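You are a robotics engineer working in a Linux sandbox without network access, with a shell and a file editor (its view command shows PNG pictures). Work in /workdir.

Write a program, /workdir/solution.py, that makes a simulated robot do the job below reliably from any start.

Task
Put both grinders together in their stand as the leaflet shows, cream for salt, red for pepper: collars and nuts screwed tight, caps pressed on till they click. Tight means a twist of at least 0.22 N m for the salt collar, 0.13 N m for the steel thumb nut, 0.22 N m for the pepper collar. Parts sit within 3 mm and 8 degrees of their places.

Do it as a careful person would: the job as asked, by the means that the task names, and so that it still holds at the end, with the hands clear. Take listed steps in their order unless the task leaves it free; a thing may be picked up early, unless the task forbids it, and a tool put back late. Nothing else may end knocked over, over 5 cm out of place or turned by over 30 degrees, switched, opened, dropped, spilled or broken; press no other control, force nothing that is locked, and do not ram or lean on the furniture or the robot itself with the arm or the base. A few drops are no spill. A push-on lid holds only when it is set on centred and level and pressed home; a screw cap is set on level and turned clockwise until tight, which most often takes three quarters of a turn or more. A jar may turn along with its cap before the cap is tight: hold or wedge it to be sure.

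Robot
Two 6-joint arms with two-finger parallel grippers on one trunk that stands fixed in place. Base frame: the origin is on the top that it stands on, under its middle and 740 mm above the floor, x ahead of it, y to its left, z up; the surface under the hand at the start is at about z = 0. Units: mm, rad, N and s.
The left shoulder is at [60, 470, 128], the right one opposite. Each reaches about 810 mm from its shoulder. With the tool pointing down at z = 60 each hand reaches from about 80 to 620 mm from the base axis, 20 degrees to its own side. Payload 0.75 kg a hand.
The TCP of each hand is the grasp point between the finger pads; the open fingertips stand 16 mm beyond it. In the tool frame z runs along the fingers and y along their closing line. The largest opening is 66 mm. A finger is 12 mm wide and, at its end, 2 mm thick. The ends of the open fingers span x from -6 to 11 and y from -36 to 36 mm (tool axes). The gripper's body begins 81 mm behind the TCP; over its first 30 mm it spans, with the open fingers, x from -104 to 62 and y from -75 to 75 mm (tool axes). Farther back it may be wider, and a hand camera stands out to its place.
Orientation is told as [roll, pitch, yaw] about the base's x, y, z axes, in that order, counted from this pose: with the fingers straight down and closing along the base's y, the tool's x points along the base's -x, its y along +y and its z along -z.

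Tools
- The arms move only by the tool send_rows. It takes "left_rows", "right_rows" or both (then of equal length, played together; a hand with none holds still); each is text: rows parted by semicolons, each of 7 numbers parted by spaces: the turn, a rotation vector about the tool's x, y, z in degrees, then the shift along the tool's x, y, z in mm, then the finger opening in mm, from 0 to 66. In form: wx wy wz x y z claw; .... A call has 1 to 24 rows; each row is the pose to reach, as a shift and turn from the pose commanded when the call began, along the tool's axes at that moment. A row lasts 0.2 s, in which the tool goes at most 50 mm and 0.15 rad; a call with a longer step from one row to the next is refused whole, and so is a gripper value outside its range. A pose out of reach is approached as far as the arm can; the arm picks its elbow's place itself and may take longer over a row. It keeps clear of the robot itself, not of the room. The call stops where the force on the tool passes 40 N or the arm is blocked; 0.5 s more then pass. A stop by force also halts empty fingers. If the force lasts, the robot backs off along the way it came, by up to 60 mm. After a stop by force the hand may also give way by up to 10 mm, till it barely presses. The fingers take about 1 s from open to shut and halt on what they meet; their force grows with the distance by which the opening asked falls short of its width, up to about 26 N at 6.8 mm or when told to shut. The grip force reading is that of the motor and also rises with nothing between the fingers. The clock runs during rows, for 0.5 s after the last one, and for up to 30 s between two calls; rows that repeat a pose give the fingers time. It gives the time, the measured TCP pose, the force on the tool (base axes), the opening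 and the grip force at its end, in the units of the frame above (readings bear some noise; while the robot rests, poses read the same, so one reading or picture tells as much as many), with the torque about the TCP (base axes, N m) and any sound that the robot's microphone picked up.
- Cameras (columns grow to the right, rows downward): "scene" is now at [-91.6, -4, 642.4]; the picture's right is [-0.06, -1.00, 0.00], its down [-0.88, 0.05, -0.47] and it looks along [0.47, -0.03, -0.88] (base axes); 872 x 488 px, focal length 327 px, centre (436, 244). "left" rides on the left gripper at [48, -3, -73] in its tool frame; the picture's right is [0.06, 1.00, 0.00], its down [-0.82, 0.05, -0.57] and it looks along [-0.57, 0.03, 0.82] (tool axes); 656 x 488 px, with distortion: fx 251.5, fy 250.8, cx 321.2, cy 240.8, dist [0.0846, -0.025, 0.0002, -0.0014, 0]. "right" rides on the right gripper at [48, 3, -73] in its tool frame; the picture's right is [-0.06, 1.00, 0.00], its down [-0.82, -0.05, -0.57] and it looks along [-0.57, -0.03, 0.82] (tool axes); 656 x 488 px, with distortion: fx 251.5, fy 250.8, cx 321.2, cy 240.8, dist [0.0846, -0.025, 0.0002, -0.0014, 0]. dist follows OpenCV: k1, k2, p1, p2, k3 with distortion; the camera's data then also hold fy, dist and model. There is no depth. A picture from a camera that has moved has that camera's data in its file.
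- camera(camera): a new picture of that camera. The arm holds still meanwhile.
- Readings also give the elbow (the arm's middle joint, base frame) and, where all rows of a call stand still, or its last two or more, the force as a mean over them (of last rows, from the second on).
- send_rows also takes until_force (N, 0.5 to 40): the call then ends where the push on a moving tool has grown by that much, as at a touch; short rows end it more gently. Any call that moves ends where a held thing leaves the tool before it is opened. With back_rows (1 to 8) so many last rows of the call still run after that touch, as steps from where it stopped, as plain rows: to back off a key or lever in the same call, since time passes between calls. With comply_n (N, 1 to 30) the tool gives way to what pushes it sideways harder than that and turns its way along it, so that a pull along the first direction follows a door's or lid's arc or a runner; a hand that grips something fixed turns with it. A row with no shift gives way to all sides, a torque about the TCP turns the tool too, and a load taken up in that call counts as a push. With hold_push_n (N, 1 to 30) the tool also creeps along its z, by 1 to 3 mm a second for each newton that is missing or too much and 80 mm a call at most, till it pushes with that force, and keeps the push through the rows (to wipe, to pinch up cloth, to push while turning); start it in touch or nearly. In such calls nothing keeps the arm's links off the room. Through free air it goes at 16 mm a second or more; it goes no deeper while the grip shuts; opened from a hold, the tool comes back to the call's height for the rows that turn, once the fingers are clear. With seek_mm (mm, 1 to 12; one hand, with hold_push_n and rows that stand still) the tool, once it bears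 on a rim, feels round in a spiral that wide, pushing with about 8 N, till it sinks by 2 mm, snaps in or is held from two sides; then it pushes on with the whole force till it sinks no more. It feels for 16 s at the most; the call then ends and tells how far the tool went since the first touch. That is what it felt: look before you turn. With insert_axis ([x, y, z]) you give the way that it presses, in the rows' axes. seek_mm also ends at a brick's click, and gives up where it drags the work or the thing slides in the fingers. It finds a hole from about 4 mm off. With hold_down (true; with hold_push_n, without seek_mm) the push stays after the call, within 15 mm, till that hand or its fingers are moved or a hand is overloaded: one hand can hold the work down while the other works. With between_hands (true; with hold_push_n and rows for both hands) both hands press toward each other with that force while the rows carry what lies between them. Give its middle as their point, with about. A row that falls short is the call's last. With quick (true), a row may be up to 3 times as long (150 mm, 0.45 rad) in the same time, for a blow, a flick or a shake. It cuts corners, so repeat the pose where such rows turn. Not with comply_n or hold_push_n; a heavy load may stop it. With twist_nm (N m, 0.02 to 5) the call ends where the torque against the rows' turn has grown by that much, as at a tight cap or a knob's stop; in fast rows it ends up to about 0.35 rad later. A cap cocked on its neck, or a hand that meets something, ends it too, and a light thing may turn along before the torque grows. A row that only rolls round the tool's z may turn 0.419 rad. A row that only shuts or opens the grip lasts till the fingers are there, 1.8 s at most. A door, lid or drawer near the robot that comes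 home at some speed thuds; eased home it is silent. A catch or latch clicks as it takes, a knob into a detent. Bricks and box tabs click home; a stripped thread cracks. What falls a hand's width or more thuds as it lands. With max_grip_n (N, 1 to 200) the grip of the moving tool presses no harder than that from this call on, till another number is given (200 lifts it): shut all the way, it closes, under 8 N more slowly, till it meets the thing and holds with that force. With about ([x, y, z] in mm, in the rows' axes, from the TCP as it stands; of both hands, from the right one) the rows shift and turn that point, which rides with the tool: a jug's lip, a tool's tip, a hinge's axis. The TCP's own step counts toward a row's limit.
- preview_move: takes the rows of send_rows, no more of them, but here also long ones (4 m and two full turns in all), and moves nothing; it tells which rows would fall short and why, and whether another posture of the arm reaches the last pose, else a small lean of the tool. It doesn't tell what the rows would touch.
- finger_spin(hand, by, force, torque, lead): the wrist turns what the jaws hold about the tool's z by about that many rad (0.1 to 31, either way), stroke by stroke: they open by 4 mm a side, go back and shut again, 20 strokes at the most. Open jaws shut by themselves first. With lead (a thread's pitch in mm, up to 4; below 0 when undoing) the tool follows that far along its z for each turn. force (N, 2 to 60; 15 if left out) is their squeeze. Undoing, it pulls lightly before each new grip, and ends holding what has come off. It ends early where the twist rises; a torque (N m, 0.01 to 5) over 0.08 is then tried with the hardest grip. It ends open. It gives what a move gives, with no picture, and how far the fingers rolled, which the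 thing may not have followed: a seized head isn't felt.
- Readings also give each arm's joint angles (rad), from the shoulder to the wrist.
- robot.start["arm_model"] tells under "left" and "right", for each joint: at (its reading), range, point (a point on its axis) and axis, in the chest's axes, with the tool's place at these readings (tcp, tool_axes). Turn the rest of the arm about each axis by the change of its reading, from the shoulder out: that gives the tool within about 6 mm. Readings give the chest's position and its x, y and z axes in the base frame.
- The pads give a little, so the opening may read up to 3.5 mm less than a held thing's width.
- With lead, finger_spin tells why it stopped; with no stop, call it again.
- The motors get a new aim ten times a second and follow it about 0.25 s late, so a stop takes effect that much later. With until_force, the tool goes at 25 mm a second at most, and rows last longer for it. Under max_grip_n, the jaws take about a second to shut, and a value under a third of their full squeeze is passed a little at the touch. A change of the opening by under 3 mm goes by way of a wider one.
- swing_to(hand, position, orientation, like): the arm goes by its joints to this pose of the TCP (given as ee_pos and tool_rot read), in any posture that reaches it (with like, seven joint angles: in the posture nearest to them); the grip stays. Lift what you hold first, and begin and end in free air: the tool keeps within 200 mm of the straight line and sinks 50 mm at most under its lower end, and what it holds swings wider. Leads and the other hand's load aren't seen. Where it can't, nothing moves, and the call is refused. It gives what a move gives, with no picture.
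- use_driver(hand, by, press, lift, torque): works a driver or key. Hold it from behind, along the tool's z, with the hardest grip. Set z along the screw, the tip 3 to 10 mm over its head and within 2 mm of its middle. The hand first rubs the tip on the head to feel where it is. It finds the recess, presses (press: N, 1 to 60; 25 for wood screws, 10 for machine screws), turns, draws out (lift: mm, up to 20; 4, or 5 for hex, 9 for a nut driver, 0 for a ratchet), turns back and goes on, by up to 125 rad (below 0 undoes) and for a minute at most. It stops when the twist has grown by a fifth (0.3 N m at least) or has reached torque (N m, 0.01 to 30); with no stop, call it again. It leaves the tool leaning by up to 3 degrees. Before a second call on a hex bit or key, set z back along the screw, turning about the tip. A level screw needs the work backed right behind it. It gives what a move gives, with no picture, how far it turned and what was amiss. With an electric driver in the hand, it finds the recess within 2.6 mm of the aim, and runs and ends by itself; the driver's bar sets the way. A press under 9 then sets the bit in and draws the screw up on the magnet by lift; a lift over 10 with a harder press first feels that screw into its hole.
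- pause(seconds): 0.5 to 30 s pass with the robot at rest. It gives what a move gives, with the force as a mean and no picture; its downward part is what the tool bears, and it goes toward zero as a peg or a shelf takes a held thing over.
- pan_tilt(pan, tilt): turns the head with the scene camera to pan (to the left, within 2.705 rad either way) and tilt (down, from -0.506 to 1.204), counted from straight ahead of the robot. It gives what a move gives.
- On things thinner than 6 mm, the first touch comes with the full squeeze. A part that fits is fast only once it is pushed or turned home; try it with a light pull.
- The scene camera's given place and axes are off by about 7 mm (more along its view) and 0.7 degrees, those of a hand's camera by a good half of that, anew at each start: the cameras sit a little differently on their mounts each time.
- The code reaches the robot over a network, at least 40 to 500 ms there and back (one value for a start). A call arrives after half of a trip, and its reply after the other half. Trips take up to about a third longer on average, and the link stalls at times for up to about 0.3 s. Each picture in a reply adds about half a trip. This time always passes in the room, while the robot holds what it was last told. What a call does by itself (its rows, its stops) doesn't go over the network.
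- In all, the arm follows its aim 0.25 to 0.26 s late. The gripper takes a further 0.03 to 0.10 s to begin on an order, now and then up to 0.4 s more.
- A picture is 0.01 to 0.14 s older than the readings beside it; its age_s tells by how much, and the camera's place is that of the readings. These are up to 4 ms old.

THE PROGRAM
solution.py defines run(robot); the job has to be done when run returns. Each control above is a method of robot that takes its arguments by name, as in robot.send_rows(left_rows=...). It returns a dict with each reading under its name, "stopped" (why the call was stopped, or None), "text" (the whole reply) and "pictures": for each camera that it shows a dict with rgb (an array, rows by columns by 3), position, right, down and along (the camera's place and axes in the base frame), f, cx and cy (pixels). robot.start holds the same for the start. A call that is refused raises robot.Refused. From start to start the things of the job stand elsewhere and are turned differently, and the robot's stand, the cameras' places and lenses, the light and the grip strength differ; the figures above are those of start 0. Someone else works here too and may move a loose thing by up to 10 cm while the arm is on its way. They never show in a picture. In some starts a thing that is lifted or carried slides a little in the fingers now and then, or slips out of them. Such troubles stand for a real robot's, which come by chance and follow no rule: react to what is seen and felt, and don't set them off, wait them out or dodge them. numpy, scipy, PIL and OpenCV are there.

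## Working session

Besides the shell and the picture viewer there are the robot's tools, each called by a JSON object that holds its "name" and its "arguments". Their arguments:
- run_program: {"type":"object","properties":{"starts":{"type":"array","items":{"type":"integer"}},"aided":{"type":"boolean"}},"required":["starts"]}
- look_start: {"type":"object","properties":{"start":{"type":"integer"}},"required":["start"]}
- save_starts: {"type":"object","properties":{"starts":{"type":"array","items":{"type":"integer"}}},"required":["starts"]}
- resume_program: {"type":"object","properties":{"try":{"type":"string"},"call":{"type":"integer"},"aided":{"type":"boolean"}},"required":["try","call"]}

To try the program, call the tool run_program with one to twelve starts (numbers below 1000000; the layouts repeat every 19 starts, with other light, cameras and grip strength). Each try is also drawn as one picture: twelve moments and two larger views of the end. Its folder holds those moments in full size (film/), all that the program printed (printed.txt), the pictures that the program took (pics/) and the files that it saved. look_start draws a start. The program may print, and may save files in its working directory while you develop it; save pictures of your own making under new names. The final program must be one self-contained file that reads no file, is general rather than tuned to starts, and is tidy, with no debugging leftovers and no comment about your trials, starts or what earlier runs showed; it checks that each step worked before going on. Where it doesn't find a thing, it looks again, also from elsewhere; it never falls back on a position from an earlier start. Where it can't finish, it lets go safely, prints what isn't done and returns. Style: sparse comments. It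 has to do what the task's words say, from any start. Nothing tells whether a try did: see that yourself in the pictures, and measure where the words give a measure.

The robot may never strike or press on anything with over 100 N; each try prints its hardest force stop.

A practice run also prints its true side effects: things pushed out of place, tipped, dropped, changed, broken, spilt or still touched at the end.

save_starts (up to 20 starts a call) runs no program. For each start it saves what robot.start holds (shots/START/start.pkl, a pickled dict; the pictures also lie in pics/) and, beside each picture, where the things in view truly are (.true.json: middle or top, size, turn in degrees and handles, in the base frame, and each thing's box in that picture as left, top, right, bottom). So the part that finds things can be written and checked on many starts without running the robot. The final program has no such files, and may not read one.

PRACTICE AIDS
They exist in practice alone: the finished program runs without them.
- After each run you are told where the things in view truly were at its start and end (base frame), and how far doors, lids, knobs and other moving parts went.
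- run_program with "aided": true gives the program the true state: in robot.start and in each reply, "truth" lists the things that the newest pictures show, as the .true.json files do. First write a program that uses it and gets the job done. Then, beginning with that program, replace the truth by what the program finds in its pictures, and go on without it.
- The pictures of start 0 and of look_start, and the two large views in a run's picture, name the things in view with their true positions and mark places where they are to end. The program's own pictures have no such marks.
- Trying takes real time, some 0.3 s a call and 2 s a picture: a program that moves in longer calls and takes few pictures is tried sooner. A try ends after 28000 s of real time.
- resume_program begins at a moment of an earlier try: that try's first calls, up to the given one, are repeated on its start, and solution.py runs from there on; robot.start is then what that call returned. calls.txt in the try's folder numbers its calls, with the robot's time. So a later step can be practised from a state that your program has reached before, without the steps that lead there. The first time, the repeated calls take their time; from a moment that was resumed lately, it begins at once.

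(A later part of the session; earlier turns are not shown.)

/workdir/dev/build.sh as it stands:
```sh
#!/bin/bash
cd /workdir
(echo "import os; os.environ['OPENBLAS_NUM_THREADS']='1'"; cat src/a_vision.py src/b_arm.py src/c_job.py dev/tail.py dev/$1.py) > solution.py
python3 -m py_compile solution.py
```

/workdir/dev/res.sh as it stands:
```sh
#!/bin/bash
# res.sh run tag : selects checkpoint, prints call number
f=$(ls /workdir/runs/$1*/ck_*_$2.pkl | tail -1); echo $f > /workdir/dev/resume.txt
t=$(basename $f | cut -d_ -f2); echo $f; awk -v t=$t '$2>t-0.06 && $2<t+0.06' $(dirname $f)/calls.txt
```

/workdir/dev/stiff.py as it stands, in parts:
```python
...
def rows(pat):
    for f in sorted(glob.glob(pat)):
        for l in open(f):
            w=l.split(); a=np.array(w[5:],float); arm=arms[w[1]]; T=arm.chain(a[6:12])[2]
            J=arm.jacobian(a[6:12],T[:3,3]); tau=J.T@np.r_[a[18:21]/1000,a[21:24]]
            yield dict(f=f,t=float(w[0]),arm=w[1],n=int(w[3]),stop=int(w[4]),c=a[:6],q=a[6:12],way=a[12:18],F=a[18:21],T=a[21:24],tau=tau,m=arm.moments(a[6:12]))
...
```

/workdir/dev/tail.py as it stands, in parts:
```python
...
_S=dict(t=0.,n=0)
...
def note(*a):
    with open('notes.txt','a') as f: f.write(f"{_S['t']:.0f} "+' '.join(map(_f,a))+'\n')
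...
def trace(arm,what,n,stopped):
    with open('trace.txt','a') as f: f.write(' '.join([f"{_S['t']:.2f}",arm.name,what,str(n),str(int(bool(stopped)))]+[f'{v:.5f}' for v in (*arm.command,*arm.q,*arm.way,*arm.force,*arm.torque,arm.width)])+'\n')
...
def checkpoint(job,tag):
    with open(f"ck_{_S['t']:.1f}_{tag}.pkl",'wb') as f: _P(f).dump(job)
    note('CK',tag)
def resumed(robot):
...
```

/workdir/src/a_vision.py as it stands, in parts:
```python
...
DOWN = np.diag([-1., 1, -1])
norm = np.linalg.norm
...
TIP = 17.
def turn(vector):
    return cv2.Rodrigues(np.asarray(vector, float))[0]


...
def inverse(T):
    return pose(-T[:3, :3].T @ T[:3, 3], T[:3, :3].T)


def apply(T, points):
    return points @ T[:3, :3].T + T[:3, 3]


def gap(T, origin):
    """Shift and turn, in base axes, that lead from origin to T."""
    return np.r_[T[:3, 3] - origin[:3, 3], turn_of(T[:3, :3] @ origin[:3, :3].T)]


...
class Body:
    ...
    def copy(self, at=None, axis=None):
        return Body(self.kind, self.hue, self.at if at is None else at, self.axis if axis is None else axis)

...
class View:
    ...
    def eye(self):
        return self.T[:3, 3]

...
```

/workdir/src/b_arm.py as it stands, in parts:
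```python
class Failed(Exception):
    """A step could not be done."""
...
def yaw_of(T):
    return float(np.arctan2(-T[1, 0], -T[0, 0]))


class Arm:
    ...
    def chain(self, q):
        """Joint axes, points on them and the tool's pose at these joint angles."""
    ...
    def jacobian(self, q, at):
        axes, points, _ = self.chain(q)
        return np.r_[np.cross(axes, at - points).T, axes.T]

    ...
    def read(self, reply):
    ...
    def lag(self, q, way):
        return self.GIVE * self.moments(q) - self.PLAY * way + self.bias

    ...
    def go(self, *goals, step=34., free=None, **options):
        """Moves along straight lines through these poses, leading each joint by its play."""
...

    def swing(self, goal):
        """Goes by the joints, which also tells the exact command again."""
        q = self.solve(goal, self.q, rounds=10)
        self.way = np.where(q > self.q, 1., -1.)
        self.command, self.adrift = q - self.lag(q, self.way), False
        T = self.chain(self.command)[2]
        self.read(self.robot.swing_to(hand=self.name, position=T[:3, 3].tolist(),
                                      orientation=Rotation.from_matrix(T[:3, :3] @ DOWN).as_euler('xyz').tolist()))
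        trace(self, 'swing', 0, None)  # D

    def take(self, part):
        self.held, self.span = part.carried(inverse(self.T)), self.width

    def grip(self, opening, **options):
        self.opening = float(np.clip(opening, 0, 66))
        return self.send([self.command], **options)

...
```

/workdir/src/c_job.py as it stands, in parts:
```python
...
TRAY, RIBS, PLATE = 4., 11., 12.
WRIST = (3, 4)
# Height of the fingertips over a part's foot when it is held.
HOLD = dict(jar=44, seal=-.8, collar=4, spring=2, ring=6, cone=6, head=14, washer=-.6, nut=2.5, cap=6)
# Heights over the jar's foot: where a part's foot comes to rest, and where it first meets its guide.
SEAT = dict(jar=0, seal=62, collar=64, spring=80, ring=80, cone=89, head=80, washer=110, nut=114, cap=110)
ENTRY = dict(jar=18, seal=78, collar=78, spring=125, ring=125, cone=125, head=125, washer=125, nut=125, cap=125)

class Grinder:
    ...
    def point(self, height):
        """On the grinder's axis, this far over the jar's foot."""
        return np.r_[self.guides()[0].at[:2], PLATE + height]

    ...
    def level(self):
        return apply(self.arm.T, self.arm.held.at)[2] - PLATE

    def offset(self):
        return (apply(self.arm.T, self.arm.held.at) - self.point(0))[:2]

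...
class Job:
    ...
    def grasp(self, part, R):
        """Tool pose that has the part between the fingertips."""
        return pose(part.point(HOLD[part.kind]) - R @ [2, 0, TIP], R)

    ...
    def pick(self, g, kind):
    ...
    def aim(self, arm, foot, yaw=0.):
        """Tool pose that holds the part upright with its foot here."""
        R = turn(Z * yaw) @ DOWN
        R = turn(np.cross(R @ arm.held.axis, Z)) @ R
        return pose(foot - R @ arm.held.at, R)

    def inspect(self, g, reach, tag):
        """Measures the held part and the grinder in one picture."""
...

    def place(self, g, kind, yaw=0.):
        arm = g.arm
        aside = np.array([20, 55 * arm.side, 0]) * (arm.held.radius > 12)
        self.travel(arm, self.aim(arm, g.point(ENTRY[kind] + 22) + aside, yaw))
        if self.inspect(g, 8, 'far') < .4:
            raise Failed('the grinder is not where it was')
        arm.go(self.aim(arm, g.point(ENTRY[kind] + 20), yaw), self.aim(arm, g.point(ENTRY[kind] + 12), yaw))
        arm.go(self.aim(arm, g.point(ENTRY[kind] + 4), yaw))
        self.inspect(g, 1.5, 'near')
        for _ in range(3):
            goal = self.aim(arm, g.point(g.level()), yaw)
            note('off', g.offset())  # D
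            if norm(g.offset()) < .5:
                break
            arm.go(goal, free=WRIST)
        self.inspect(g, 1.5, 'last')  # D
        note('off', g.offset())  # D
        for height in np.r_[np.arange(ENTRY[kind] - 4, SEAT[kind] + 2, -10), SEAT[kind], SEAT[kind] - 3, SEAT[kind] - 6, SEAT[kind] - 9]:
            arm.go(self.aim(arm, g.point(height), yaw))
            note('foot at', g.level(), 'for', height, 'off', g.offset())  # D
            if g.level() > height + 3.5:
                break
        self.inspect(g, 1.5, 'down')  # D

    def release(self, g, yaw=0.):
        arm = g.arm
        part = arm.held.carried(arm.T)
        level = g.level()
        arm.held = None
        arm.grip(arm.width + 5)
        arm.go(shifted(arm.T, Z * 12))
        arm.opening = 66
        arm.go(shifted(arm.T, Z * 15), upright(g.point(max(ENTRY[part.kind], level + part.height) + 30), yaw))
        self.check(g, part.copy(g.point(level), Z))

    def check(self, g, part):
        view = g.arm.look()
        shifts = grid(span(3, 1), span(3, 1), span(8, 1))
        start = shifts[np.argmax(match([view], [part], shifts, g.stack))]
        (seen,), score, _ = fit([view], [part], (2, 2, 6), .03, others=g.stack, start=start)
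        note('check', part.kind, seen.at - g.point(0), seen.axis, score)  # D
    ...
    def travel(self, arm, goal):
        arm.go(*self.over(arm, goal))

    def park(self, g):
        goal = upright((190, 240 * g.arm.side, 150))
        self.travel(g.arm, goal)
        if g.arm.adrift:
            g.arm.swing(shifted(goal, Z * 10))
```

```bash
cd /workdir; cat > dev/x4.py <<'EOF'
def run(robot):
    robot,job=resumed(robot)
    g=job.grinders[0]; arm=g.arm
    def show(tag,r):
        arm.read(r); J=arm.jacobian(arm.q,arm.chain(arm.q)[2][:3,3])
        extra=[l for l in r['text'].split('\n') if not l.startswith(('left_','right_','time','chest','head','left joints'))]
        note(tag,round(yaw_of(arm.T),2),'level',g.level(),'off',g.offset(),'F',arm.force,'T',arm.torque*100,'tau',J.T@np.r_[arm.force/1000,arm.torque],arm.width,extra)
    for stroke,F in enumerate((8,8,8,8,15,22,30)):
        for i in range(3):
            r=robot.send_rows(left_rows='; '.join(f'0 0 {k*7.64:.3f} 0 0 0 0' for k in range(1,7)),twist_nm=.35,hold_push_n=F); show(f'turn{F}',r)
            if r['stopped']: break
        job.inspect(g,1.5,'turned')
        if r['stopped']: break
        show('open',robot.send_rows(left_rows='0 0 0 0 0 0 60; '+'; '.join(f'0 0 {-k*22.92:.3f} 0 0 0 60' for k in range(1,7))+'; 0 0 -137.52 0 0 0 0',hold_push_n=3)) if 0 else None
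        T=arm.T
        q=arm.q; arm.command=q-arm.lag(q,0); Tc=arm.chain(arm.command)[2]
        show('relax',robot.swing_to(hand='left',position=Tc[:3,3].tolist(),orientation=Rotation.from_matrix(Tc[:3,:3]@DOWN).as_euler('xyz').tolist()))
        held=arm.held; level=g.level(); arm.held=None
        arm.grip(60); arm.held=held; arm.span=0
        arm.go(job.aim(arm,g.point(level),0),job.aim(arm,g.point(level),1.2))
        arm.grip(0); show('closed',_S['last'])
        job.inspect(g,1.5,'closed')
EOF
dev/build.sh x4; dev/res.sh 012 collar_down; python3 - <<'EOF'
import sys; sys.path.insert(0,'/workdir/dev')
from stiff import *
for d in list(rows('/workdir/runs/012*/trace.txt'))[-6:]: print(d['t'],(d['q']-d['c'])*1e3,d['way'],d['tau'],d['m'])
EOF
head -3 runs/012_start5/calls.txt
```

```text
/workdir/runs/012_start5/ck_209.5_collar_down.pkl
155 209.5 s send_rows
203.2 [ 0.51  7.02 12.51 -2.54  1.12 -0.65] [-1.00  1.00  1.00  1.00  1.00  1.00] [-0.08  0.54  1.33 -0.01  0.74  0.01] [ 0.00  7.04  3.63  0.04 -0.01  0.00]
204.2 [-0.39  7.85 10.71 -3.85  2.07 -1.89] [-1.00  1.00  1.00  1.00 -1.00  1.00] [ 0.09  0.47  0.60  0.03  0.25 -0.02] [ 0.00  7.05  3.64  0.04 -0.01  0.00]
205.2 [ 0.40  8.41 10.35 -2.59 -3.42 -2.01] [-1.00  1.00  1.00  1.00  1.00  1.00] [-0.40  0.15  0.09 -0.18 -0.03  0.01] [ 0.00  7.06  3.64  0.04 -0.01  0.00]
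206.7 [0.10 7.02 2.81 1.71 3.05 4.20] [-1.00  1.00  1.00 -1.00 -1.00 -1.00] [ 0.04 -0.44 -0.20 -0.02  0.14 -0.02] [ 0.00  7.05  3.64  0.04 -0.00  0.00]
208.1 [ -2.67 -10.06   1.01   4.76   3.35   3.22] [ 1.00  1.00  1.00 -1.00 -1.00 -1.00] [-0.36 -6.57 -3.56  0.05  0.67 -0.03] [0.00 7.00 3.63 0.04 0.01 0.00]
209.5 [-2.61 -9.81  0.63  4.80  3.38  1.26] [ 1.00  1.00  1.00 -1.00 -1.00 -1.00] [-0.55 -6.06 -3.34 -0.08  0.51  0.00] [0.00 7.00 3.63 0.04 0.01 0.00]
1 2.3 s swing_to
2 3.9 s swing_to
3 4.2 s camera
```

{"name": "resume_program", "arguments": {"try": "runs/012_start5", "call": 155}}

```text
start 5: the program ran to its end; ended at 292 s after 47 calls; force stops 0; side effects: gr salt seal is still touched; gr salt collar is still touched; picture: runs/013_start5/film.png
truly, at the start (base frame, mm): grinder stand middle [192.0, -17.0, 15.0], turned -95.0 degrees; rock salt jar middle [241.0, 309.0, 43.0], turned -93.0 degrees; jar seal middle [146.0, 314.0, 13.0], turned -93.0 degrees; ring burr middle [122.0, 158.0, 11.0], turned -93.0 degrees; cone burr middle [86.0, 200.0, 11.0], turned -93.0 degrees; salt twist head middle [232.0, 153.0, 21.0], turned -93.0 degrees; nylon washer middle [52.0, 242.0, 13.0], turned -93.0 degrees; peppercorn jar middle [243.0, -355.0, 43.0], turned -94.0 degrees; jar seal middle [148.0, -348.0, 13.0], turned -94.0 degrees; ring burr middle [144.0, -190.0, 11.0], turned -94.0 degrees; cone burr middle [103.0, -227.0, 11.0], turned -94.0 degrees; pepper twist head middle [254.0, -199.0, 21.0], turned -94.0 degrees; nylon washer middle [64.0, -264.0, 13.0], turned -94.0 degrees; salt collar middle [236.0, 231.0, 34.0], turned -93.0 degrees; steel thumb nut middle [56.0, 319.0, 10.0], turned -93.0 degrees; salt dust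 cap middle [151.0, 236.0, 15.0], turned -93.0 degrees
truly, at the end (base frame, mm): grinder stand middle [193.0, -18.0, 15.0], turned -95.0 degrees; rock salt jar middle [206.0, 33.0, 51.0], turned 109.0 degrees; ring burr middle [122.0, 157.0, 11.0], turned -93.0 degrees; cone burr middle [86.0, 200.0, 11.0], turned -93.0 degrees; salt twist head middle [232.0, 153.0, 21.0], turned -93.0 degrees; nylon washer middle [52.0, 242.0, 13.0], turned -93.0 degrees; peppercorn jar middle [195.0, -71.0, 51.0], turned -94.0 degrees; jar seal middle [196.0, -71.0, 84.0], turned -135.0 degrees; ring burr middle [128.0, -194.0, 11.0], turned -89.0 degrees; cone burr middle [91.0, -235.0, 11.0], turned -89.0 degrees; pepper twist head middle [245.0, -197.0, 21.0], turned -91.0 degrees; nylon washer middle [58.0, -274.0, 13.0], turned -88.0 degrees; salt collar middle [206.0, 33.0, 108.0], turned 11.0 degrees; steel thumb nut middle [56.0, 319.0, 10.0], turned -93.0 degrees; salt dust cap middle [151.0, 236.0, 15.0], turned -93.0 degrees; pepper collar middle [241.0, -272.0, 34.0], turned -89.0 degrees
```

```bash
cd /workdir; cat runs/013_start5/notes.txt | cut -c1-330; python3 dev/sn.py 013_start5 turned,closed
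```

```text
212 turn8 0.41 level 72.66 off [-0.3 -0.9] F [ 1.1 -1.0  8.2] T [-1.0 19.0  4.0] tau [-0.4 -3.8 -2.7 -0.1 -0.2  0.0] 49.70 []
213 turn8 -0.39 level 71.91 off [-0.5  0.3] F [ 2.2 -3.2 11.4] T [-1.0 22.0  5.0] tau [-0.5 -5.3 -4.3 -0.1 -0.7  0.1] 49.70 []
216 turn8 -1.19 level 71.72 off [-1.4  0.8] F [-0.1 -0.6 11.0] T [-4.0 38.0  5.0] tau [ 0.1 -5.0 -3.3  0.3 -0.1  0.1] 49.70 []
216 inspect turned 49.70 in hand [ 3.0  0.0 19.5] ax[-0.4 -0.5] 0.63 target [-0.7 -0.5 -0.0] 0.68
217 relax -1.19 level 71.96 off [-0.6  1.3] F [-0.7  2.3 -2.5] T [-6.0 -4.0 -4.0] tau [ 0.0  1.1  1.3  0.0  0.4 -0.0] 49.70 []
223   go [ 0.1  0.6 -0.9  0.0 -0.1  0.1] dq [-0.3 -1.2  4.8 -1.1 -3.9  0.3] F [-0.1 -2.6 -0.3] 22 
225 closed 1.20 level 71.42 off [-0.0  1.9] F [0.0 0.4 0.1] T [-11.0  -8.0   1.0] tau [-0.1 -0.2 -0.1 -0.1 -0.0  0.0] 49.30 []
225 inspect closed 49.30 in hand [ 3.7  0.1 19.3] ax[-1.3 -0.4] 0.67 target [-0.5  1.1  0.1] 0.63
228 turn8 0.42 level 71.07 off [-0.8 -1.2] F [-0.2 -0.3  7.8] T [19.0 29.0  5.0] tau [ 0.1 -3.3 -2.1  0.2  0.2  0.0] 49.30 []
230 turn8 -0.39 level 70.32 off [-0.5 -0.0] F [ 0.8 -3.1 12.6] T [27.0 14.0  5.0] tau [ 0.1 -5.6 -4.3 -0.1 -0.4  0.0] 49.30 []
231 turn8 -1.19 level 70.11 off [-0.6  0.0] F [ 0.0 -2.0 13.1] T [-2.0 35.0  5.0] tau [ 0.2 -6.0 -4.3  0.3 -0.4  0.1] 49.30 []
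231 inspect turned 49.30 in hand [ 3.7 -0.0 19.2] ax[-2.0 -0.1] 0.62 target [-0.2 -0.9  0.0] 0.67
233 relax -1.19 level 70.34 off [-0.3  0.8] F [-1.2  2.2  0.2] T [-6.0 -7.0 -4.0] tau [ 0.2 -0.1  0.6  0.0  0.4 -0.0] 49.30 []
239   go [ 1.5 -1.1  1.2 -0.3 -0.0 -0.1] dq [-3.1  0.3 -4.5  1.7 -1.4 -4.9] F [ 0.2  1.6 -0.3] 22 
241 closed 1.20 level 71.53 off [ 1.4 -1.3] F [0.1 1.4 1.1] T [13.0  8.0  0.0] tau [-0.3 -0.3  0.2 -0.1  0.4 -0.0] 49.70 []
241 inspect closed 49.70 in hand [ 2.9  0.1 20.4] ax[-2.0 -0.6] 0.62 target [ 1.3 -0.2  0.0] 0.71
243 turn8 0.42 level 69.91 off [ 0.4 -0.7] F [0.1 0.8 5.7] T [-22.0  -2.0   3.0] tau [-0.2 -2.8 -1.7 -0.1 -0.1  0.0] 49.70 []
245 turn8 -0.38 level 69.57 off [-0.4 -0.9] F [-0.1 -1.5 11.9] T [-16.0  15.0   4.0] tau [ 0.2 -5.7 -4.0  0.1 -0.4  0.0] 49.70 []
247 turn8 -1.18 level 69.17 off [-1.2  0.6] F [ 0.2 -0.8 13.2] T [ 3.0 37.0  7.0] tau [-0.0 -6.0 -3.9  0.2 -0.0  0.1] 49.70 []
247 inspect turned 49.70 in hand [ 2.6 -0.0 20.5] ax[-0.8 -0.0] 0.62 target [-0.2 -0.5  0.0] 0.56
249 relax -1.18 level 69.05 off [-0.6  0.7] F [-0.9  2.8 -2.8] T [-8.0 -4.0 -1.0] tau [-0.0  1.3  1.5  0.0  0.5 -0.0] 49.70 []
255   go [ 0.4 -0.4 -1.8  0.1 -0.1 -0.1] dq [ 0.1  0.6 -1.0 -1.6 -1.7 -2.5] F [-0.3 -0.4  1.1] 22 
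257 closed 1.20 level 67.18 off [ 0.6 -0.3] F [ 0.9 -2.3  4.6] T [14.0 15.0 -2.0] tau [-0.0 -2.0 -1.8 -0.0 -0.3 -0.0] 49.70 []
257 inspect closed 49.70 in hand [ 1.9 -0.2 20.5] ax[ 0.3 -0.3] 0.45 target [0.6 0.8 0.0] 0.72
259 turn8 0.41 level 66.89 off [-0.1 -0.3] F [ 0.1  0.5 10.6] T [11.0 12.0  6.0] tau [-0.2 -4.7 -2.8 -0.1  0.2  0.1] 49.70 []
261 turn8 -0.39 level 66.40 off [-0.5  0.4] F [ 0.5 -1.1  9.7] T [-22.0  10.0   3.0] tau [-0.1 -4.7 -3.3  0.0 -0.4  0.0] 49.70 []
263 turn8 -1.19 level 66.12 off [-0.6  0.6] F [-0.6 -0.1  9.0] T [-19.0  24.0   4.0] tau [ 0.2 -4.3 -2.7  0.3 -0.1  0.0] 49.70 []
263 inspect turned 49.70 in hand [ 1.6 -0.2 21.1] ax[0.2 0.0] 0.37 target [ 0.4 -0.6  0.0] 0.67
265 relax -1.18 level 65.46 off [-0.8  1.3] F [-1.1  1.9 -3.5] T [-5.0 -3.0  2.0] tau [0.2 1.6 1.6 0.1 0.4 0.0] 49.70 []
271   go [ 0.0 -0.4 -0.8  0.0  0.0 -0.0] dq [ 0.8  2.4 -1.0  0.9 -1.1 -1.7] F [ 1.0 -4.2  1.0] 22 
273 closed 1.21 level 64.65 off [-0.1 -0.3] F [ 0.2 -4.3  0.3] T [15.0  7.0  3.0] tau [ 0.5 -0.1 -1.1  0.2 -0.7  0.0] 49.30 []
273 inspect closed 49.30 in hand [ 0.9 -0.1 20.6] ax[ 0.9 -0.4] 0.43 target [0.1 0.7 0.0] 0.67
276 turn15 0.44 level 64.41 off [-0.7 -1.7] F [-2.5  4.1 16.7] T [58.0 29.0 30.0] tau [ 0.2 -6.9 -2.9  0.3  1.5  0.3] 49.00 []
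278 turn15 -0.36 level 64.08 off [-0.6 -1.0] F [-3.1  5.2 16.2] T [36.0  7.0 26.0] tau [ 0.3 -7.0 -2.7  0.2  1.4  0.2] 49.00 []
280 turn15 -1.15 level 63.54 off [ 0.1 -1.3] F [-3.1  4.1 16.8] T [18.0 24.0 34.0] tau [ 0.4 -7.4 -3.3  0.5  1.1  0.3] 48.60 []
280 inspect turned 48.60 in hand [ 0.2  0.1 19.8] ax[ 1.6 -0.6] 0.36 target [ 0.4  0.2 -0.0] 0.43
281 relax -1.16 level 64.42 off [ 0.2 -2.2] F [-0.5  1.5 -0.4] T [-6.0  0.0 -3.0] tau [ 0.0  0.2  0.5  0.0  0.3 -0.0] 48.60 []
287   go [ 1.3 -1.9  1.6  1.5  0.5 -0.0] dq [-1.9  1.6 -8.3  1.1  3.4 -3.6] F [-0.9 -0.1  0.0] 22 
289 closed 1.20 level 65.90 off [ 0.7 -1.6] F [-0.1 -0.6  2.8] T [ 5.0 -2.0  2.0] tau [ 0.1 -1.3 -0.9 -0.0 -0.1  0.0] 50.00 []
289 inspect closed 50.00 in hand [ 0.6  0.1 19.0] ax[ 0.3 -0.6] 0.64 target [ 0.7 -0.0  0.0] 0.42
292 turn22 0.75 level 63.82 off [-2.0 -3.7] F [-1.1  1.2 -0.1] T [-18.0  -1.0   3.0] tau [ 0.3 -0.1  0.3  0.2  0.1  0.0] 48.30 ['stopped in row 5 (left hand): the torque grew by the amount asked; the commanded pose is now the measured one']
292 inspect turned 48.30 in hand [ 0.6 -0.2 19.5] ax[-0.0 -0.9] 0.28 target [-0.0 -1.8 -0.0] 0.73
11
```

View /workdir/pics/a.png

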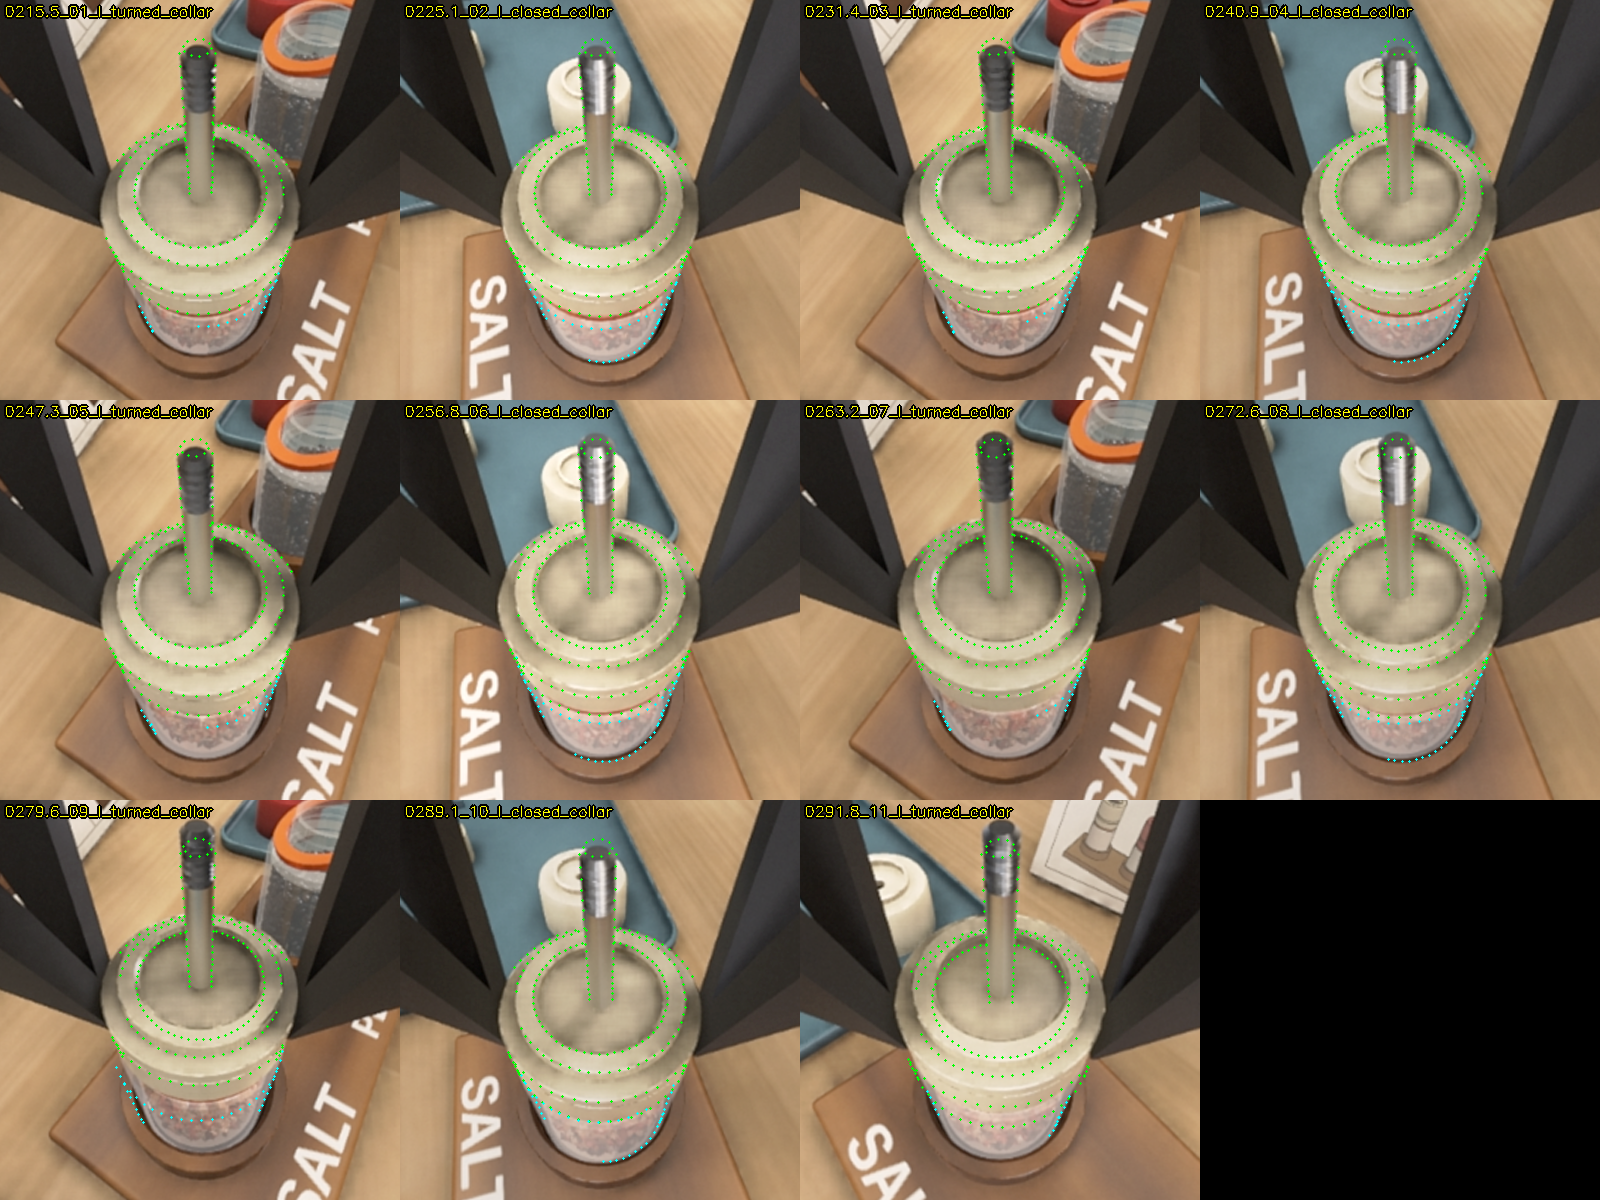

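```bash
cd /workdir; python3 - <<'EOF'
s=open('src/b_arm.py').read()
s=s.replace('''    def take(self, part):''','''    def roll(self, angle, step, **options):
        """Turns about the tool's z alone; positive is clockwise from above."""
        n = int(np.ceil(abs(angle) / step))
        rows = '; '.join(f'0 0 {np.degrees(angle) * (i + 1) / n:.3f} 0 0 0 {self.opening:.1f}' for i in range(n))
        reply = self.read(self.robot.send_rows(**{self.name + '_rows': rows}, **options))
        sense = np.sign(self.axes[5] @ self.rest[:3, 2]) * np.sign(angle)
        self.command, self.way[5] = self.command + np.eye(6)[5] * sense * abs(angle), sense
        self.adrift |= bool(options)
        return reply

    def relax(self):
        """Takes the load off and learns the command again."""
        self.swing(self.T, 0)

    def take(self, part):''')
s=s.replace("def swing(self, goal):","def swing(self, goal, lead=1):").replace("self.command, self.adrift = q - self.lag(q, self.way), False","self.command, self.adrift = q - self.lag(q, lead * self.way), False")
open('src/b_arm.py','w').write(s)

s=open('src/c_job.py').read()
a=s.index("    def place(self, g, kind"); b=s.index("    def release(self")
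s=s[:a]+'''    def place(self, g, kind, yaw=0.):
        arm, entry = g.arm, ENTRY[kind]
        aside = np.array([20, 55 * arm.side, 0]) * (arm.held.radius > 12)
        self.travel(arm, self.aim(arm, g.point(entry + 22) + aside, yaw))
        if self.inspect(g, 8, 'far') < .4:
            raise Failed('the grinder is not where it was')
        arm.go(self.aim(arm, g.point(entry + 20), yaw), self.aim(arm, g.point(entry + 12), yaw))
        for attempt in range(6):
            arm.go(self.aim(arm, g.point(entry + 4), yaw))
            self.inspect(g, 1.5, 'near')
            for _ in range(4):
                note('off', g.offset(), g.level())  # D
                if norm(g.offset()) < .6:
                    break
                arm.go(self.aim(arm, g.point(g.level()), yaw), free=WRIST)
            for depth in (3, 6, 8):
                arm.go(self.aim(arm, g.point(entry - depth), yaw))
                note('entry', g.level(), 'for', entry - depth, 'off', g.offset())  # D
                if g.level() < entry - 2.5:
                    break
            else:
                self.inspect(g, 1.5, 'blocked')
                arm.go(self.aim(arm, g.point(entry + 8), yaw))
                continue
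            break
        else:
            raise Failed('blocked')
        for height in np.r_[np.arange(SEAT[kind] + 4, g.level() - 4, 14)[::-1], SEAT[kind] - np.arange(0, 20, 3)]:
            arm.go(self.aim(arm, g.point(height), yaw))
            note('foot at', g.level(), 'for', height, 'off', g.offset())  # D
            if g.level() > height + 3.5:
                break
        self.inspect(g, 1.5, 'down')  # D

    def screw(self, g, kind):
        arm, turned = g.arm, 0.
        push, twist = TIGHTEN[kind]
        grasp = g.level()
        for stroke in range(14):
            start = yaw_of(arm.T)
            reply = arm.roll(start + SWEEP, .13, hold_push_n=6, twist_nm=.09)
            turned += start - yaw_of(arm.T)
            note('turn', turned, 'level', g.level(), 'off', g.offset(), 'F', arm.force, 'T', arm.torque * 100, arm.width, reply['stopped'])  # D
            self.inspect(g, 1.5, 'turned')  # D
            if kind == 'nut':  # D
                grasp = g.level()  # D
            self.regrip(g, grasp)
            if reply['stopped']:
                break
        for _ in range(3):
            start = yaw_of(arm.T)
            arm.read(self.robot.send_rows(**{arm.name + '_rows': '; '.join(['0 0 0 0 0 0 0'] * 6)}, hold_push_n=push))
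            note('pushed', 'level', g.level(), 'off', g.offset(), 'F', arm.force, 'T', arm.torque * 100)  # D
            for _ in range(8):
                reply = arm.roll(.12, .03, hold_push_n=push, twist_nm=twist)
                note('tighten', start - yaw_of(arm.T), 'level', g.level(), 'off', g.offset(), 'F', arm.force, 'T', arm.torque * 100, arm.width, reply['stopped'])  # D
                if reply['stopped'] or arm.torque[2] > twist + .03:
                    break
            self.inspect(g, 1.5, 'tight')  # D
            if reply['stopped'] or arm.torque[2] > twist + .03:
                arm.relax()
                return
            self.regrip(g, grasp)

    def regrip(self, g, level):
        arm = g.arm
        arm.relax()
        part, span, arm.held = arm.held, arm.width, None
        arm.grip(span + 12)
        arm.roll(yaw_of(arm.T) - SWEEP, .41)
        part = part.copy(g.point(level), Z)
        goal = self.grasp(part, turn(Z * SWEEP) @ DOWN)
        for _ in range(2):
            if norm(gap(goal, arm.T)[:3]) > .8:
                arm.go(goal)
        arm.grip(0)
        arm.take(part)

'''+s[b:]
s=s.replace("WRIST = (3, 4)","WRIST = (3, 4)\nSWEEP = 1.45\nTIGHTEN = dict(collar=(23, .33), nut=(15, .19))")
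s=s.replace("collar=64, spring=80, ring=80, cone=89, head=80, washer=110, nut=114, cap=110)","collar=72, spring=84, ring=84, cone=93, head=86, washer=114, nut=122, cap=114)")
s=s.replace("collar=78, spring=125, ring=125, cone=125, head=125, washer=125, nut=125, cap=125)","collar=78, spring=126.5, ring=126.5, cone=126.5, head=126.5, washer=126.5, nut=126.5, cap=128)")
s=s.replace("collar=4, spring=2","collar=1, spring=2").replace("R @ [2, 0, TIP]","R @ [1.5, 0, TIP]")
open('src/c_job.py','w').write(s)
EOF
cat > dev/x4.py <<'EOF'
def run(robot):
    robot,job=resumed(robot)
    g=job.grinders[0]; arm=g.arm
    try:
        job.screw(g,'collar'); arm.held=arm.held.copy(apply(inverse(arm.T),g.point(66))); job.release(g,1.); job.park(g); checkpoint(job,'collar')
        for kind in ('spring','ring','cone','head','washer'):
            job.pick(g,kind); job.place(g,kind); job.release(g); job.park(g); checkpoint(job,kind)
    except Failed as e: print(e)
EOF
dev/build.sh x4; dev/res.sh 012 collar_down
```

```text
/workdir/runs/012_start5/ck_209.5_collar_down.pkl
155 209.5 s send_rows
```

{"name": "resume_program", "arguments": {"try": "runs/012_start5", "call": 155}}

```text
start 5: the program ran to its end; ended at 493 s after 229 calls; force stops 0; side effects: none; picture: runs/014_start5/film.png
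truly, at the start (base frame, mm): grinder stand middle [192.0, -17.0, 15.0], turned -95.0 degrees; rock salt jar middle [241.0, 309.0, 43.0], turned -93.0 degrees; jar seal middle [146.0, 314.0, 13.0], turned -93.0 degrees; ring burr middle [122.0, 158.0, 11.0], turned -93.0 degrees; cone burr middle [86.0, 200.0, 11.0], turned -93.0 degrees; salt twist head middle [232.0, 153.0, 21.0], turned -93.0 degrees; nylon washer middle [52.0, 242.0, 13.0], turned -93.0 degrees; peppercorn jar middle [243.0, -355.0, 43.0], turned -94.0 degrees; jar seal middle [148.0, -348.0, 13.0], turned -94.0 degrees; ring burr middle [144.0, -190.0, 11.0], turned -94.0 degrees; cone burr middle [103.0, -227.0, 11.0], turned -94.0 degrees; pepper twist head middle [254.0, -199.0, 21.0], turned -94.0 degrees; nylon washer middle [64.0, -264.0, 13.0], turned -94.0 degrees; salt collar middle [236.0, 231.0, 34.0], turned -93.0 degrees; steel thumb nut middle [56.0, 319.0, 10.0], turned -93.0 degrees; salt dust cap middle [151.0, 236.0, 15.0], turned -93.0 degrees
truly, at the end (base frame, mm): grinder stand middle [193.0, -19.0, 15.0], turned -95.0 degrees; rock salt jar middle [206.0, 32.0, 51.0], turned -126.0 degrees; burr spring middle [170.0, -28.0, 17.0], turned 10.0 degrees; salt twist head middle [205.0, 32.0, 112.0], turned -93.0 degrees; nylon washer middle [205.0, 32.0, 128.0], turned -81.0 degrees; peppercorn jar middle [195.0, -72.0, 51.0], turned -94.0 degrees; jar seal middle [196.0, -72.0, 84.0], turned -135.0 degrees; ring burr middle [128.0, -194.0, 11.0], turned -89.0 degrees; cone burr middle [91.0, -235.0, 11.0], turned -89.0 degrees; pepper twist head middle [245.0, -197.0, 21.0], turned -91.0 degrees; nylon washer middle [58.0, -274.0, 13.0], turned -88.0 degrees;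 salt collar middle [206.0, 32.0, 108.0], turned 135.0 degrees; steel thumb nut middle [57.0, 321.0, 10.0], turned -94.0 degrees; salt dust cap middle [152.0, 237.0, 15.0], turned -94.0 degrees; pepper collar middle [241.0, -272.0, 34.0], turned -89.0 degrees; steel thumb nut middle [57.0, -352.0, 10.0], turned -89.0 degrees
```

```bash
cd /workdir; grep -v "  go" runs/014_start5/notes.txt | cut -c1-190; python3 dev/sn.py 014_start5 check_collar,spring,ring
```

```text
217 turn 2.65 level 71.54 off [-2.1  2.4] F [-0.5  0.3  7.2] T [-7.0 21.0  2.0] 49.70 None
217 inspect turned 49.70 in hand [ 2.9  0.0 19.3] ax[-0.0 -0.5] 0.65 target [ 0.2 -0.8  0.0] 0.66
233 turn 5.54 level 71.18 off [-1.4  3.6] F [-0.9  0.1  7.2] T [-11.0  21.0   3.0] 49.30 None
233 inspect turned 49.30 in hand [ 1.5 -0.1 18.4] ax[-1.1 -0.2] 0.62 target [ 0.4 -0.0  0.0] 0.58
248 turn 8.43 level 71.67 off [-1.9  0.2] F [-2.1  2.7  7.8] T [ 4.0 28.0  6.0] 49.30 None
248 inspect turned 49.30 in hand [ 0.6 -0.1 19.5] ax[ 0.5 -0.7] 0.41 target [ 0.1 -0.5  0.0] 0.62
261 turn 9.81 level 71.85 off [-2.1  0.6] F [-0.4  0.5  0.3] T [-16.0 -11.0  -3.0] 49.30 stopped in row 13 (left hand): the torque grew by the amount asked; the commanded pose is now the mea
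261 inspect turned 49.30 in hand [ 3.6 -0.2 16.0] ax[ 0.2 -0.5] 0.35 target [-0.6  0.3  0.1] 0.68
271 pushed level 72.29 off [ 1.3 -6.1] F [-2.1  6.8 21.6] T [16.0  7.0  9.0]
273 tighten 0.09 level 71.02 off [ 1.5 -6.5] F [-3.8  6.8 23.9] T [16.0  8.0 27.0] 49.70 None
275 tighten 0.20 level 66.37 off [-0.1 -7.2] F [-2.3  4.4 20.8] T [13.0 34.0 25.0] 49.00 None
277 tighten 0.30 level 64.68 off [-0.5 -6.7] F [-4.5  8.0 25.4] T [39.0 56.0 43.0] 49.00 None
277 inspect tight 49.00 in hand [ 2.2  0.1 17.9] ax[0.6 0.3] 0.25 target [0.6 0.8 0.0] 0.50
283 check collar [ 1.1 -2.4 67.2] ax[0.6 0.3] 0.69
287 CK collar
290 pick salt spring [ 48.3 159.9   4.0] [-1.9  0.4 -0.0] 0.48
295 gripped 10.50 [ 4.0  2.8 -0.0] in hand [-0.5  0.3 19.1] 0.47
299 inspect far 10.50 in hand [-0.9  0.3 19.0] ax[-0.1  0.5] 0.31 target [0.2 0.2 0.0] 0.68
302 inspect near 10.50 in hand [-1.1  0.2 19.1] ax[0.2 0.4] 0.34 target [-0.0  0.0 -0.1] 0.70
302 off [ 1.5 -0.7] 132.49
303 off [-1.2  0.9] 129.86
304 off [0.0 0.3] 129.51
305 entry 126.41 for 123.50 off [ 1.2 -1.1]
306 entry 124.73 for 120.50 off [ 1.2 -1.6]
307 entry 124.37 for 118.50 off [ 1.3 -1.0]
307 inspect blocked 10.50 in hand [-1.2  0.3 19.1] ax[0.5 0.5] 0.41 target [-0.1  0.2 -0.1] 0.72
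310 inspect near 10.50 in hand [-1.2  0.4 19.1] ax[0.9 0.5] 0.39 target [ 0.1 -0.2  0.0] 0.71
310 off [ 1.3 -3.2] 132.36
312 off [0.2 0.3] 132.08
313 entry 125.18 for 123.50 off [ 0.2 -0.9]
314 entry 124.73 for 120.50 off [ 0.2 -1.5]
315 entry 124.60 for 118.50 off [ 0.2 -1.5]
315 inspect blocked 10.50 in hand [-1.3  0.3 19.2] ax[1.4 0.4] 0.43 target [-0.2 -0.7 -0.1] 0.71
318 inspect near 10.50 in hand [-1.4  0.3 19.2] ax[1.7 0.2] 0.41 target [ 0.1  0.3 -0.0] 0.71
318 off [ 2.0 -1.9] 130.58
319 off [-0.7  2.0] 130.55
320 off [-1.5  1.0] 130.71
321 off [ 0.3 -0.6] 130.34
323 entry 125.43 for 123.50 off [0.1 0.5]
324 entry 124.54 for 120.50 off [ 0.4 -1.0]
325 entry 124.55 for 118.50 off [ 0.8 -2.1]
325 inspect blocked 10.50 in hand [-1.4  0.4 19.2] ax[1.9 0.2] 0.41 target [ 0.2 -1.2  0.1] 0.69
328 inspect near 10.50 in hand [-1.4  0.5 19.3] ax[2.3 0.3] 0.43 target [-0.2  1.2 -0.0] 0.68
328 off [ 1.2 -2.5] 132.21
330 off [-1.1  2.5] 129.68
330 off [ 0.4 -0.6] 128.86
331 off [-0.4  0.4] 128.66
332 entry 124.37 for 123.50 off [-0.3 -0.9]
333 entry 124.38 for 120.50 off [-0.0 -1.4]
334 entry 124.28 for 118.50 off [-0.5 -1.2]
334 inspect blocked 10.50 in hand [-1.5  0.5 19.4] ax[2.6 0.2] 0.48 target [ 0.1 -0.1 -0.0] 0.72
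337 inspect near 10.50 in hand [-1.4  0.7 19.5] ax[3.0 0.2] 0.47 target [-0.0  0.0 -0.0] 0.72
337 off [1.1 0.2] 128.87
339 off [-0.9  0.3] 128.04
340 off [-0.3  0.2] 126.81
341 entry 126.10 for 123.50 off [ 0.2 -0.8]
342 entry 124.20 for 120.50 off [ 0.3 -1.7]
343 entry 124.21 for 118.50 off [ 0.2 -1.7]
343 inspect blocked 10.50 in hand [-1.5  0.8 19.5] ax[3.2 0.4] 0.47 target [-0.2 -0.4  0.0] 0.71
346 inspect near 10.50 in hand [-1.4  0.9 19.6] ax[3.5 0.4] 0.44 target [ 0.0  0.2 -0.0] 0.70
346 off [ 0.2 -0.7] 130.64
347 off [-0.9  2.2] 128.92
348 off [-0.2  0.0] 128.83
349 entry 126.37 for 123.50 off [ 0.7 -1.8]
350 entry 123.68 for 120.50 off [ 0.5 -2.2]
351 foot at 123.66 for 116.00 off [ 0.6 -2.5]
351 inspect down 10.50 in hand [-1.7  0.8 19.6] ax[3.5 0.4] 0.47 target [ 0.0 -0.2 -0.0] 0.69
356 check spring [ -1.0  -2.6 120.6] ax[-0.3 -0.0] 0.33
359 CK spring
362 pick salt ring [123.0 156.0   4.0] [0.2 0.6 0.4] 0.84
366 gripped 28.30 [-0.1 -0.1  0.7] in hand [ 0.8  0.0 22.0] 0.81
370 inspect far 28.30 in hand [ 0.9  0.0 21.8] ax[ 0.3 -0.0] 0.74 target [0.3 0.7 0.1] 0.69
373 inspect near 28.30 in hand [ 0.9  0.0 21.6] ax[ 0.8 -0.1] 0.73 target [-0.2 -0.1 -0.0] 0.69
373 off [ 1.2 -1.6] 132.85
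375 off [-0.2  1.2] 130.97
376 off [0.3 0.3] 130.68
377 entry 125.98 for 123.50 off [-0.3 -0.4]
378 entry 121.58 for 120.50 off [-0.5 -0.6]
379 foot at 114.65 for 116.00 off [-0.0  0.1]
380 foot at 102.96 for 102.00 off [0.2 0.2]
381 foot at 88.66 for 88.00 off [0.3 0.4]
382 foot at 82.96 for 84.00 off [0.4 0.2]
384 foot at 82.99 for 81.00 off [0.3 0.2]
384 foot at 82.66 for 78.00 off [ 0.2 -0.6]
384 inspect down 28.30 in hand [ 1.2  0.0 21.6] ax[ 0.3 -0.7] 0.53 target [-0.5 -0.7 -0.0] 0.62
389 check ring [ 1.1  0.0 82.8] ax[ 0.0 -0.2] 0.72
392 CK ring
395 pick salt cone [ 87.0 197.7   4.0] [0.4 0.7 0.2] 0.76
400 gripped 15.00 [0.2 0.4 0.1] in hand [ 3.1 -0.2 22.7] 0.62
404 inspect far 15.00 in hand [ 3.1 -0.3 22.7] ax[-0.2 -0.1] 0.55 target [0.4 0.1 0.1] 0.62
407 inspect near 15.00 in hand [ 3.1 -0.3 22.6] ax[-0.1 -0.1] 0.57 target [0.2 0.3 0.1] 0.61
407 off [ 1.2 -0.8] 130.60
408 off [-0.9  3.1] 127.13
409 off [-0.6  1.4] 127.22
410 off [-0.6  1.2] 127.43
412 entry 123.48 for 123.50 off [ 1.4 -0.7]
414 foot at 113.75 for 111.00 off [-0.2 -0.3]
415 foot at 97.13 for 97.00 off [0.1 0.3]
416 foot at 92.33 for 93.00 off [ 0.1 -0.1]
417 foot at 91.44 for 90.00 off [-0.2  0.1]
418 foot at 89.67 for 87.00 off [0.0 0.0]
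419 foot at 89.67 for 84.00 off [ 0.0 -0.1]
419 inspect down 15.00 in hand [ 3.2 -0.3 22.6] ax[-0.1 -0.1] 0.37 target [-0.6 -0.4 -0.0] 0.65
424 check cone [-3.5 -0.2 95.8] ax[-0.6  0.0] 0.72
427 CK cone
429 pick salt head [232.9 152.9   4.0] [-0.3  0.3  0.1] 0.80
436 gripped 49.30 [0.1 0.4 0.1] in hand [ 2.4  0.0 30.3] 0.74
439 inspect far 49.30 in hand [ 2.5 -0.0 30.4] ax[-0.4  0.0] 0.65 target [0.3 0.4 0.1] 0.66
442 inspect near 49.30 in hand [ 2.4 -0.1 30.5] ax[-0.4  0.1] 0.66 target [-0.3 -0.4  0.0] 0.59
442 off [ 1.3 -1.8] 130.37
443 off [-0.5  2.9] 126.90
444 off [-1.3  1.0] 126.85
445 off [-0.0  1.0] 126.87
447 entry 122.00 for 123.50 off [ 0.7 -1.7]
449 foot at 104.60 for 104.00 off [-0.2 -1.0]
450 foot at 90.31 for 90.00 off [0.9 0.0]
451 foot at 86.61 for 86.00 off [ 0.8 -0.5]
452 foot at 83.29 for 83.00 off [-0.0 -0.5]
453 foot at 83.04 for 80.00 off [ 0.4 -0.2]
454 foot at 83.04 for 77.00 off [ 0.5 -0.5]
454 inspect down 49.30 in hand [ 2.4 -0.1 30.4] ax[-0.8  0.2] 0.62 target [-1.0 -0.3 -0.1] 0.41
459 check head [ 1.0 -0.3 84.1] ax[ 1.7 -0.5] 0.70
463 CK head
465 pick salt washer [ 51.9 239.1  11.0] [ 1.0  1.2 -0.0] 0.65
470 gripped 16.40 [-0.1  1.9  0.2] in hand [ 1.9  0.1 15.3] 0.61
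474 inspect far 16.40 in hand [ 1.9  0.0 15.3] ax[0.7 0.7] 0.50 target [ 0.8 -0.0  0.1] 0.61
477 inspect near 16.40 in hand [ 2.0  0.0 15.3] ax[0.7 0.5] 0.50 target [-0.2  0.0  0.0] 0.55
477 off [ 1.2 -0.5] 131.26
478 off [-0.9  1.5] 129.27
479 off [0.2 0.7] 128.09
480 off [0.3 0.8] 127.89
482 entry 125.04 for 123.50 off [ 0.7 -1.2]
483 entry 124.06 for 120.50 off [ 1.3 -1.4]
484 entry 123.89 for 118.50 off [ 1.0 -1.2]
485 foot at 123.82 for 118.00 off [ 1.1 -1.6]
485 inspect down 16.10 in hand [ 1.9  0.0 15.3] ax[0.7 0.2] 0.51 target [-0.1 -0.8 -0.1] 0.51
490 check washer [ -1.7   1.0 118.5] ax[-0.6  0.1] 0.68
493 CK washer
23
```

```bash
cd /workdir; python3 dev/sn.py 014_start5 spring 0:16
```

```text
16
```

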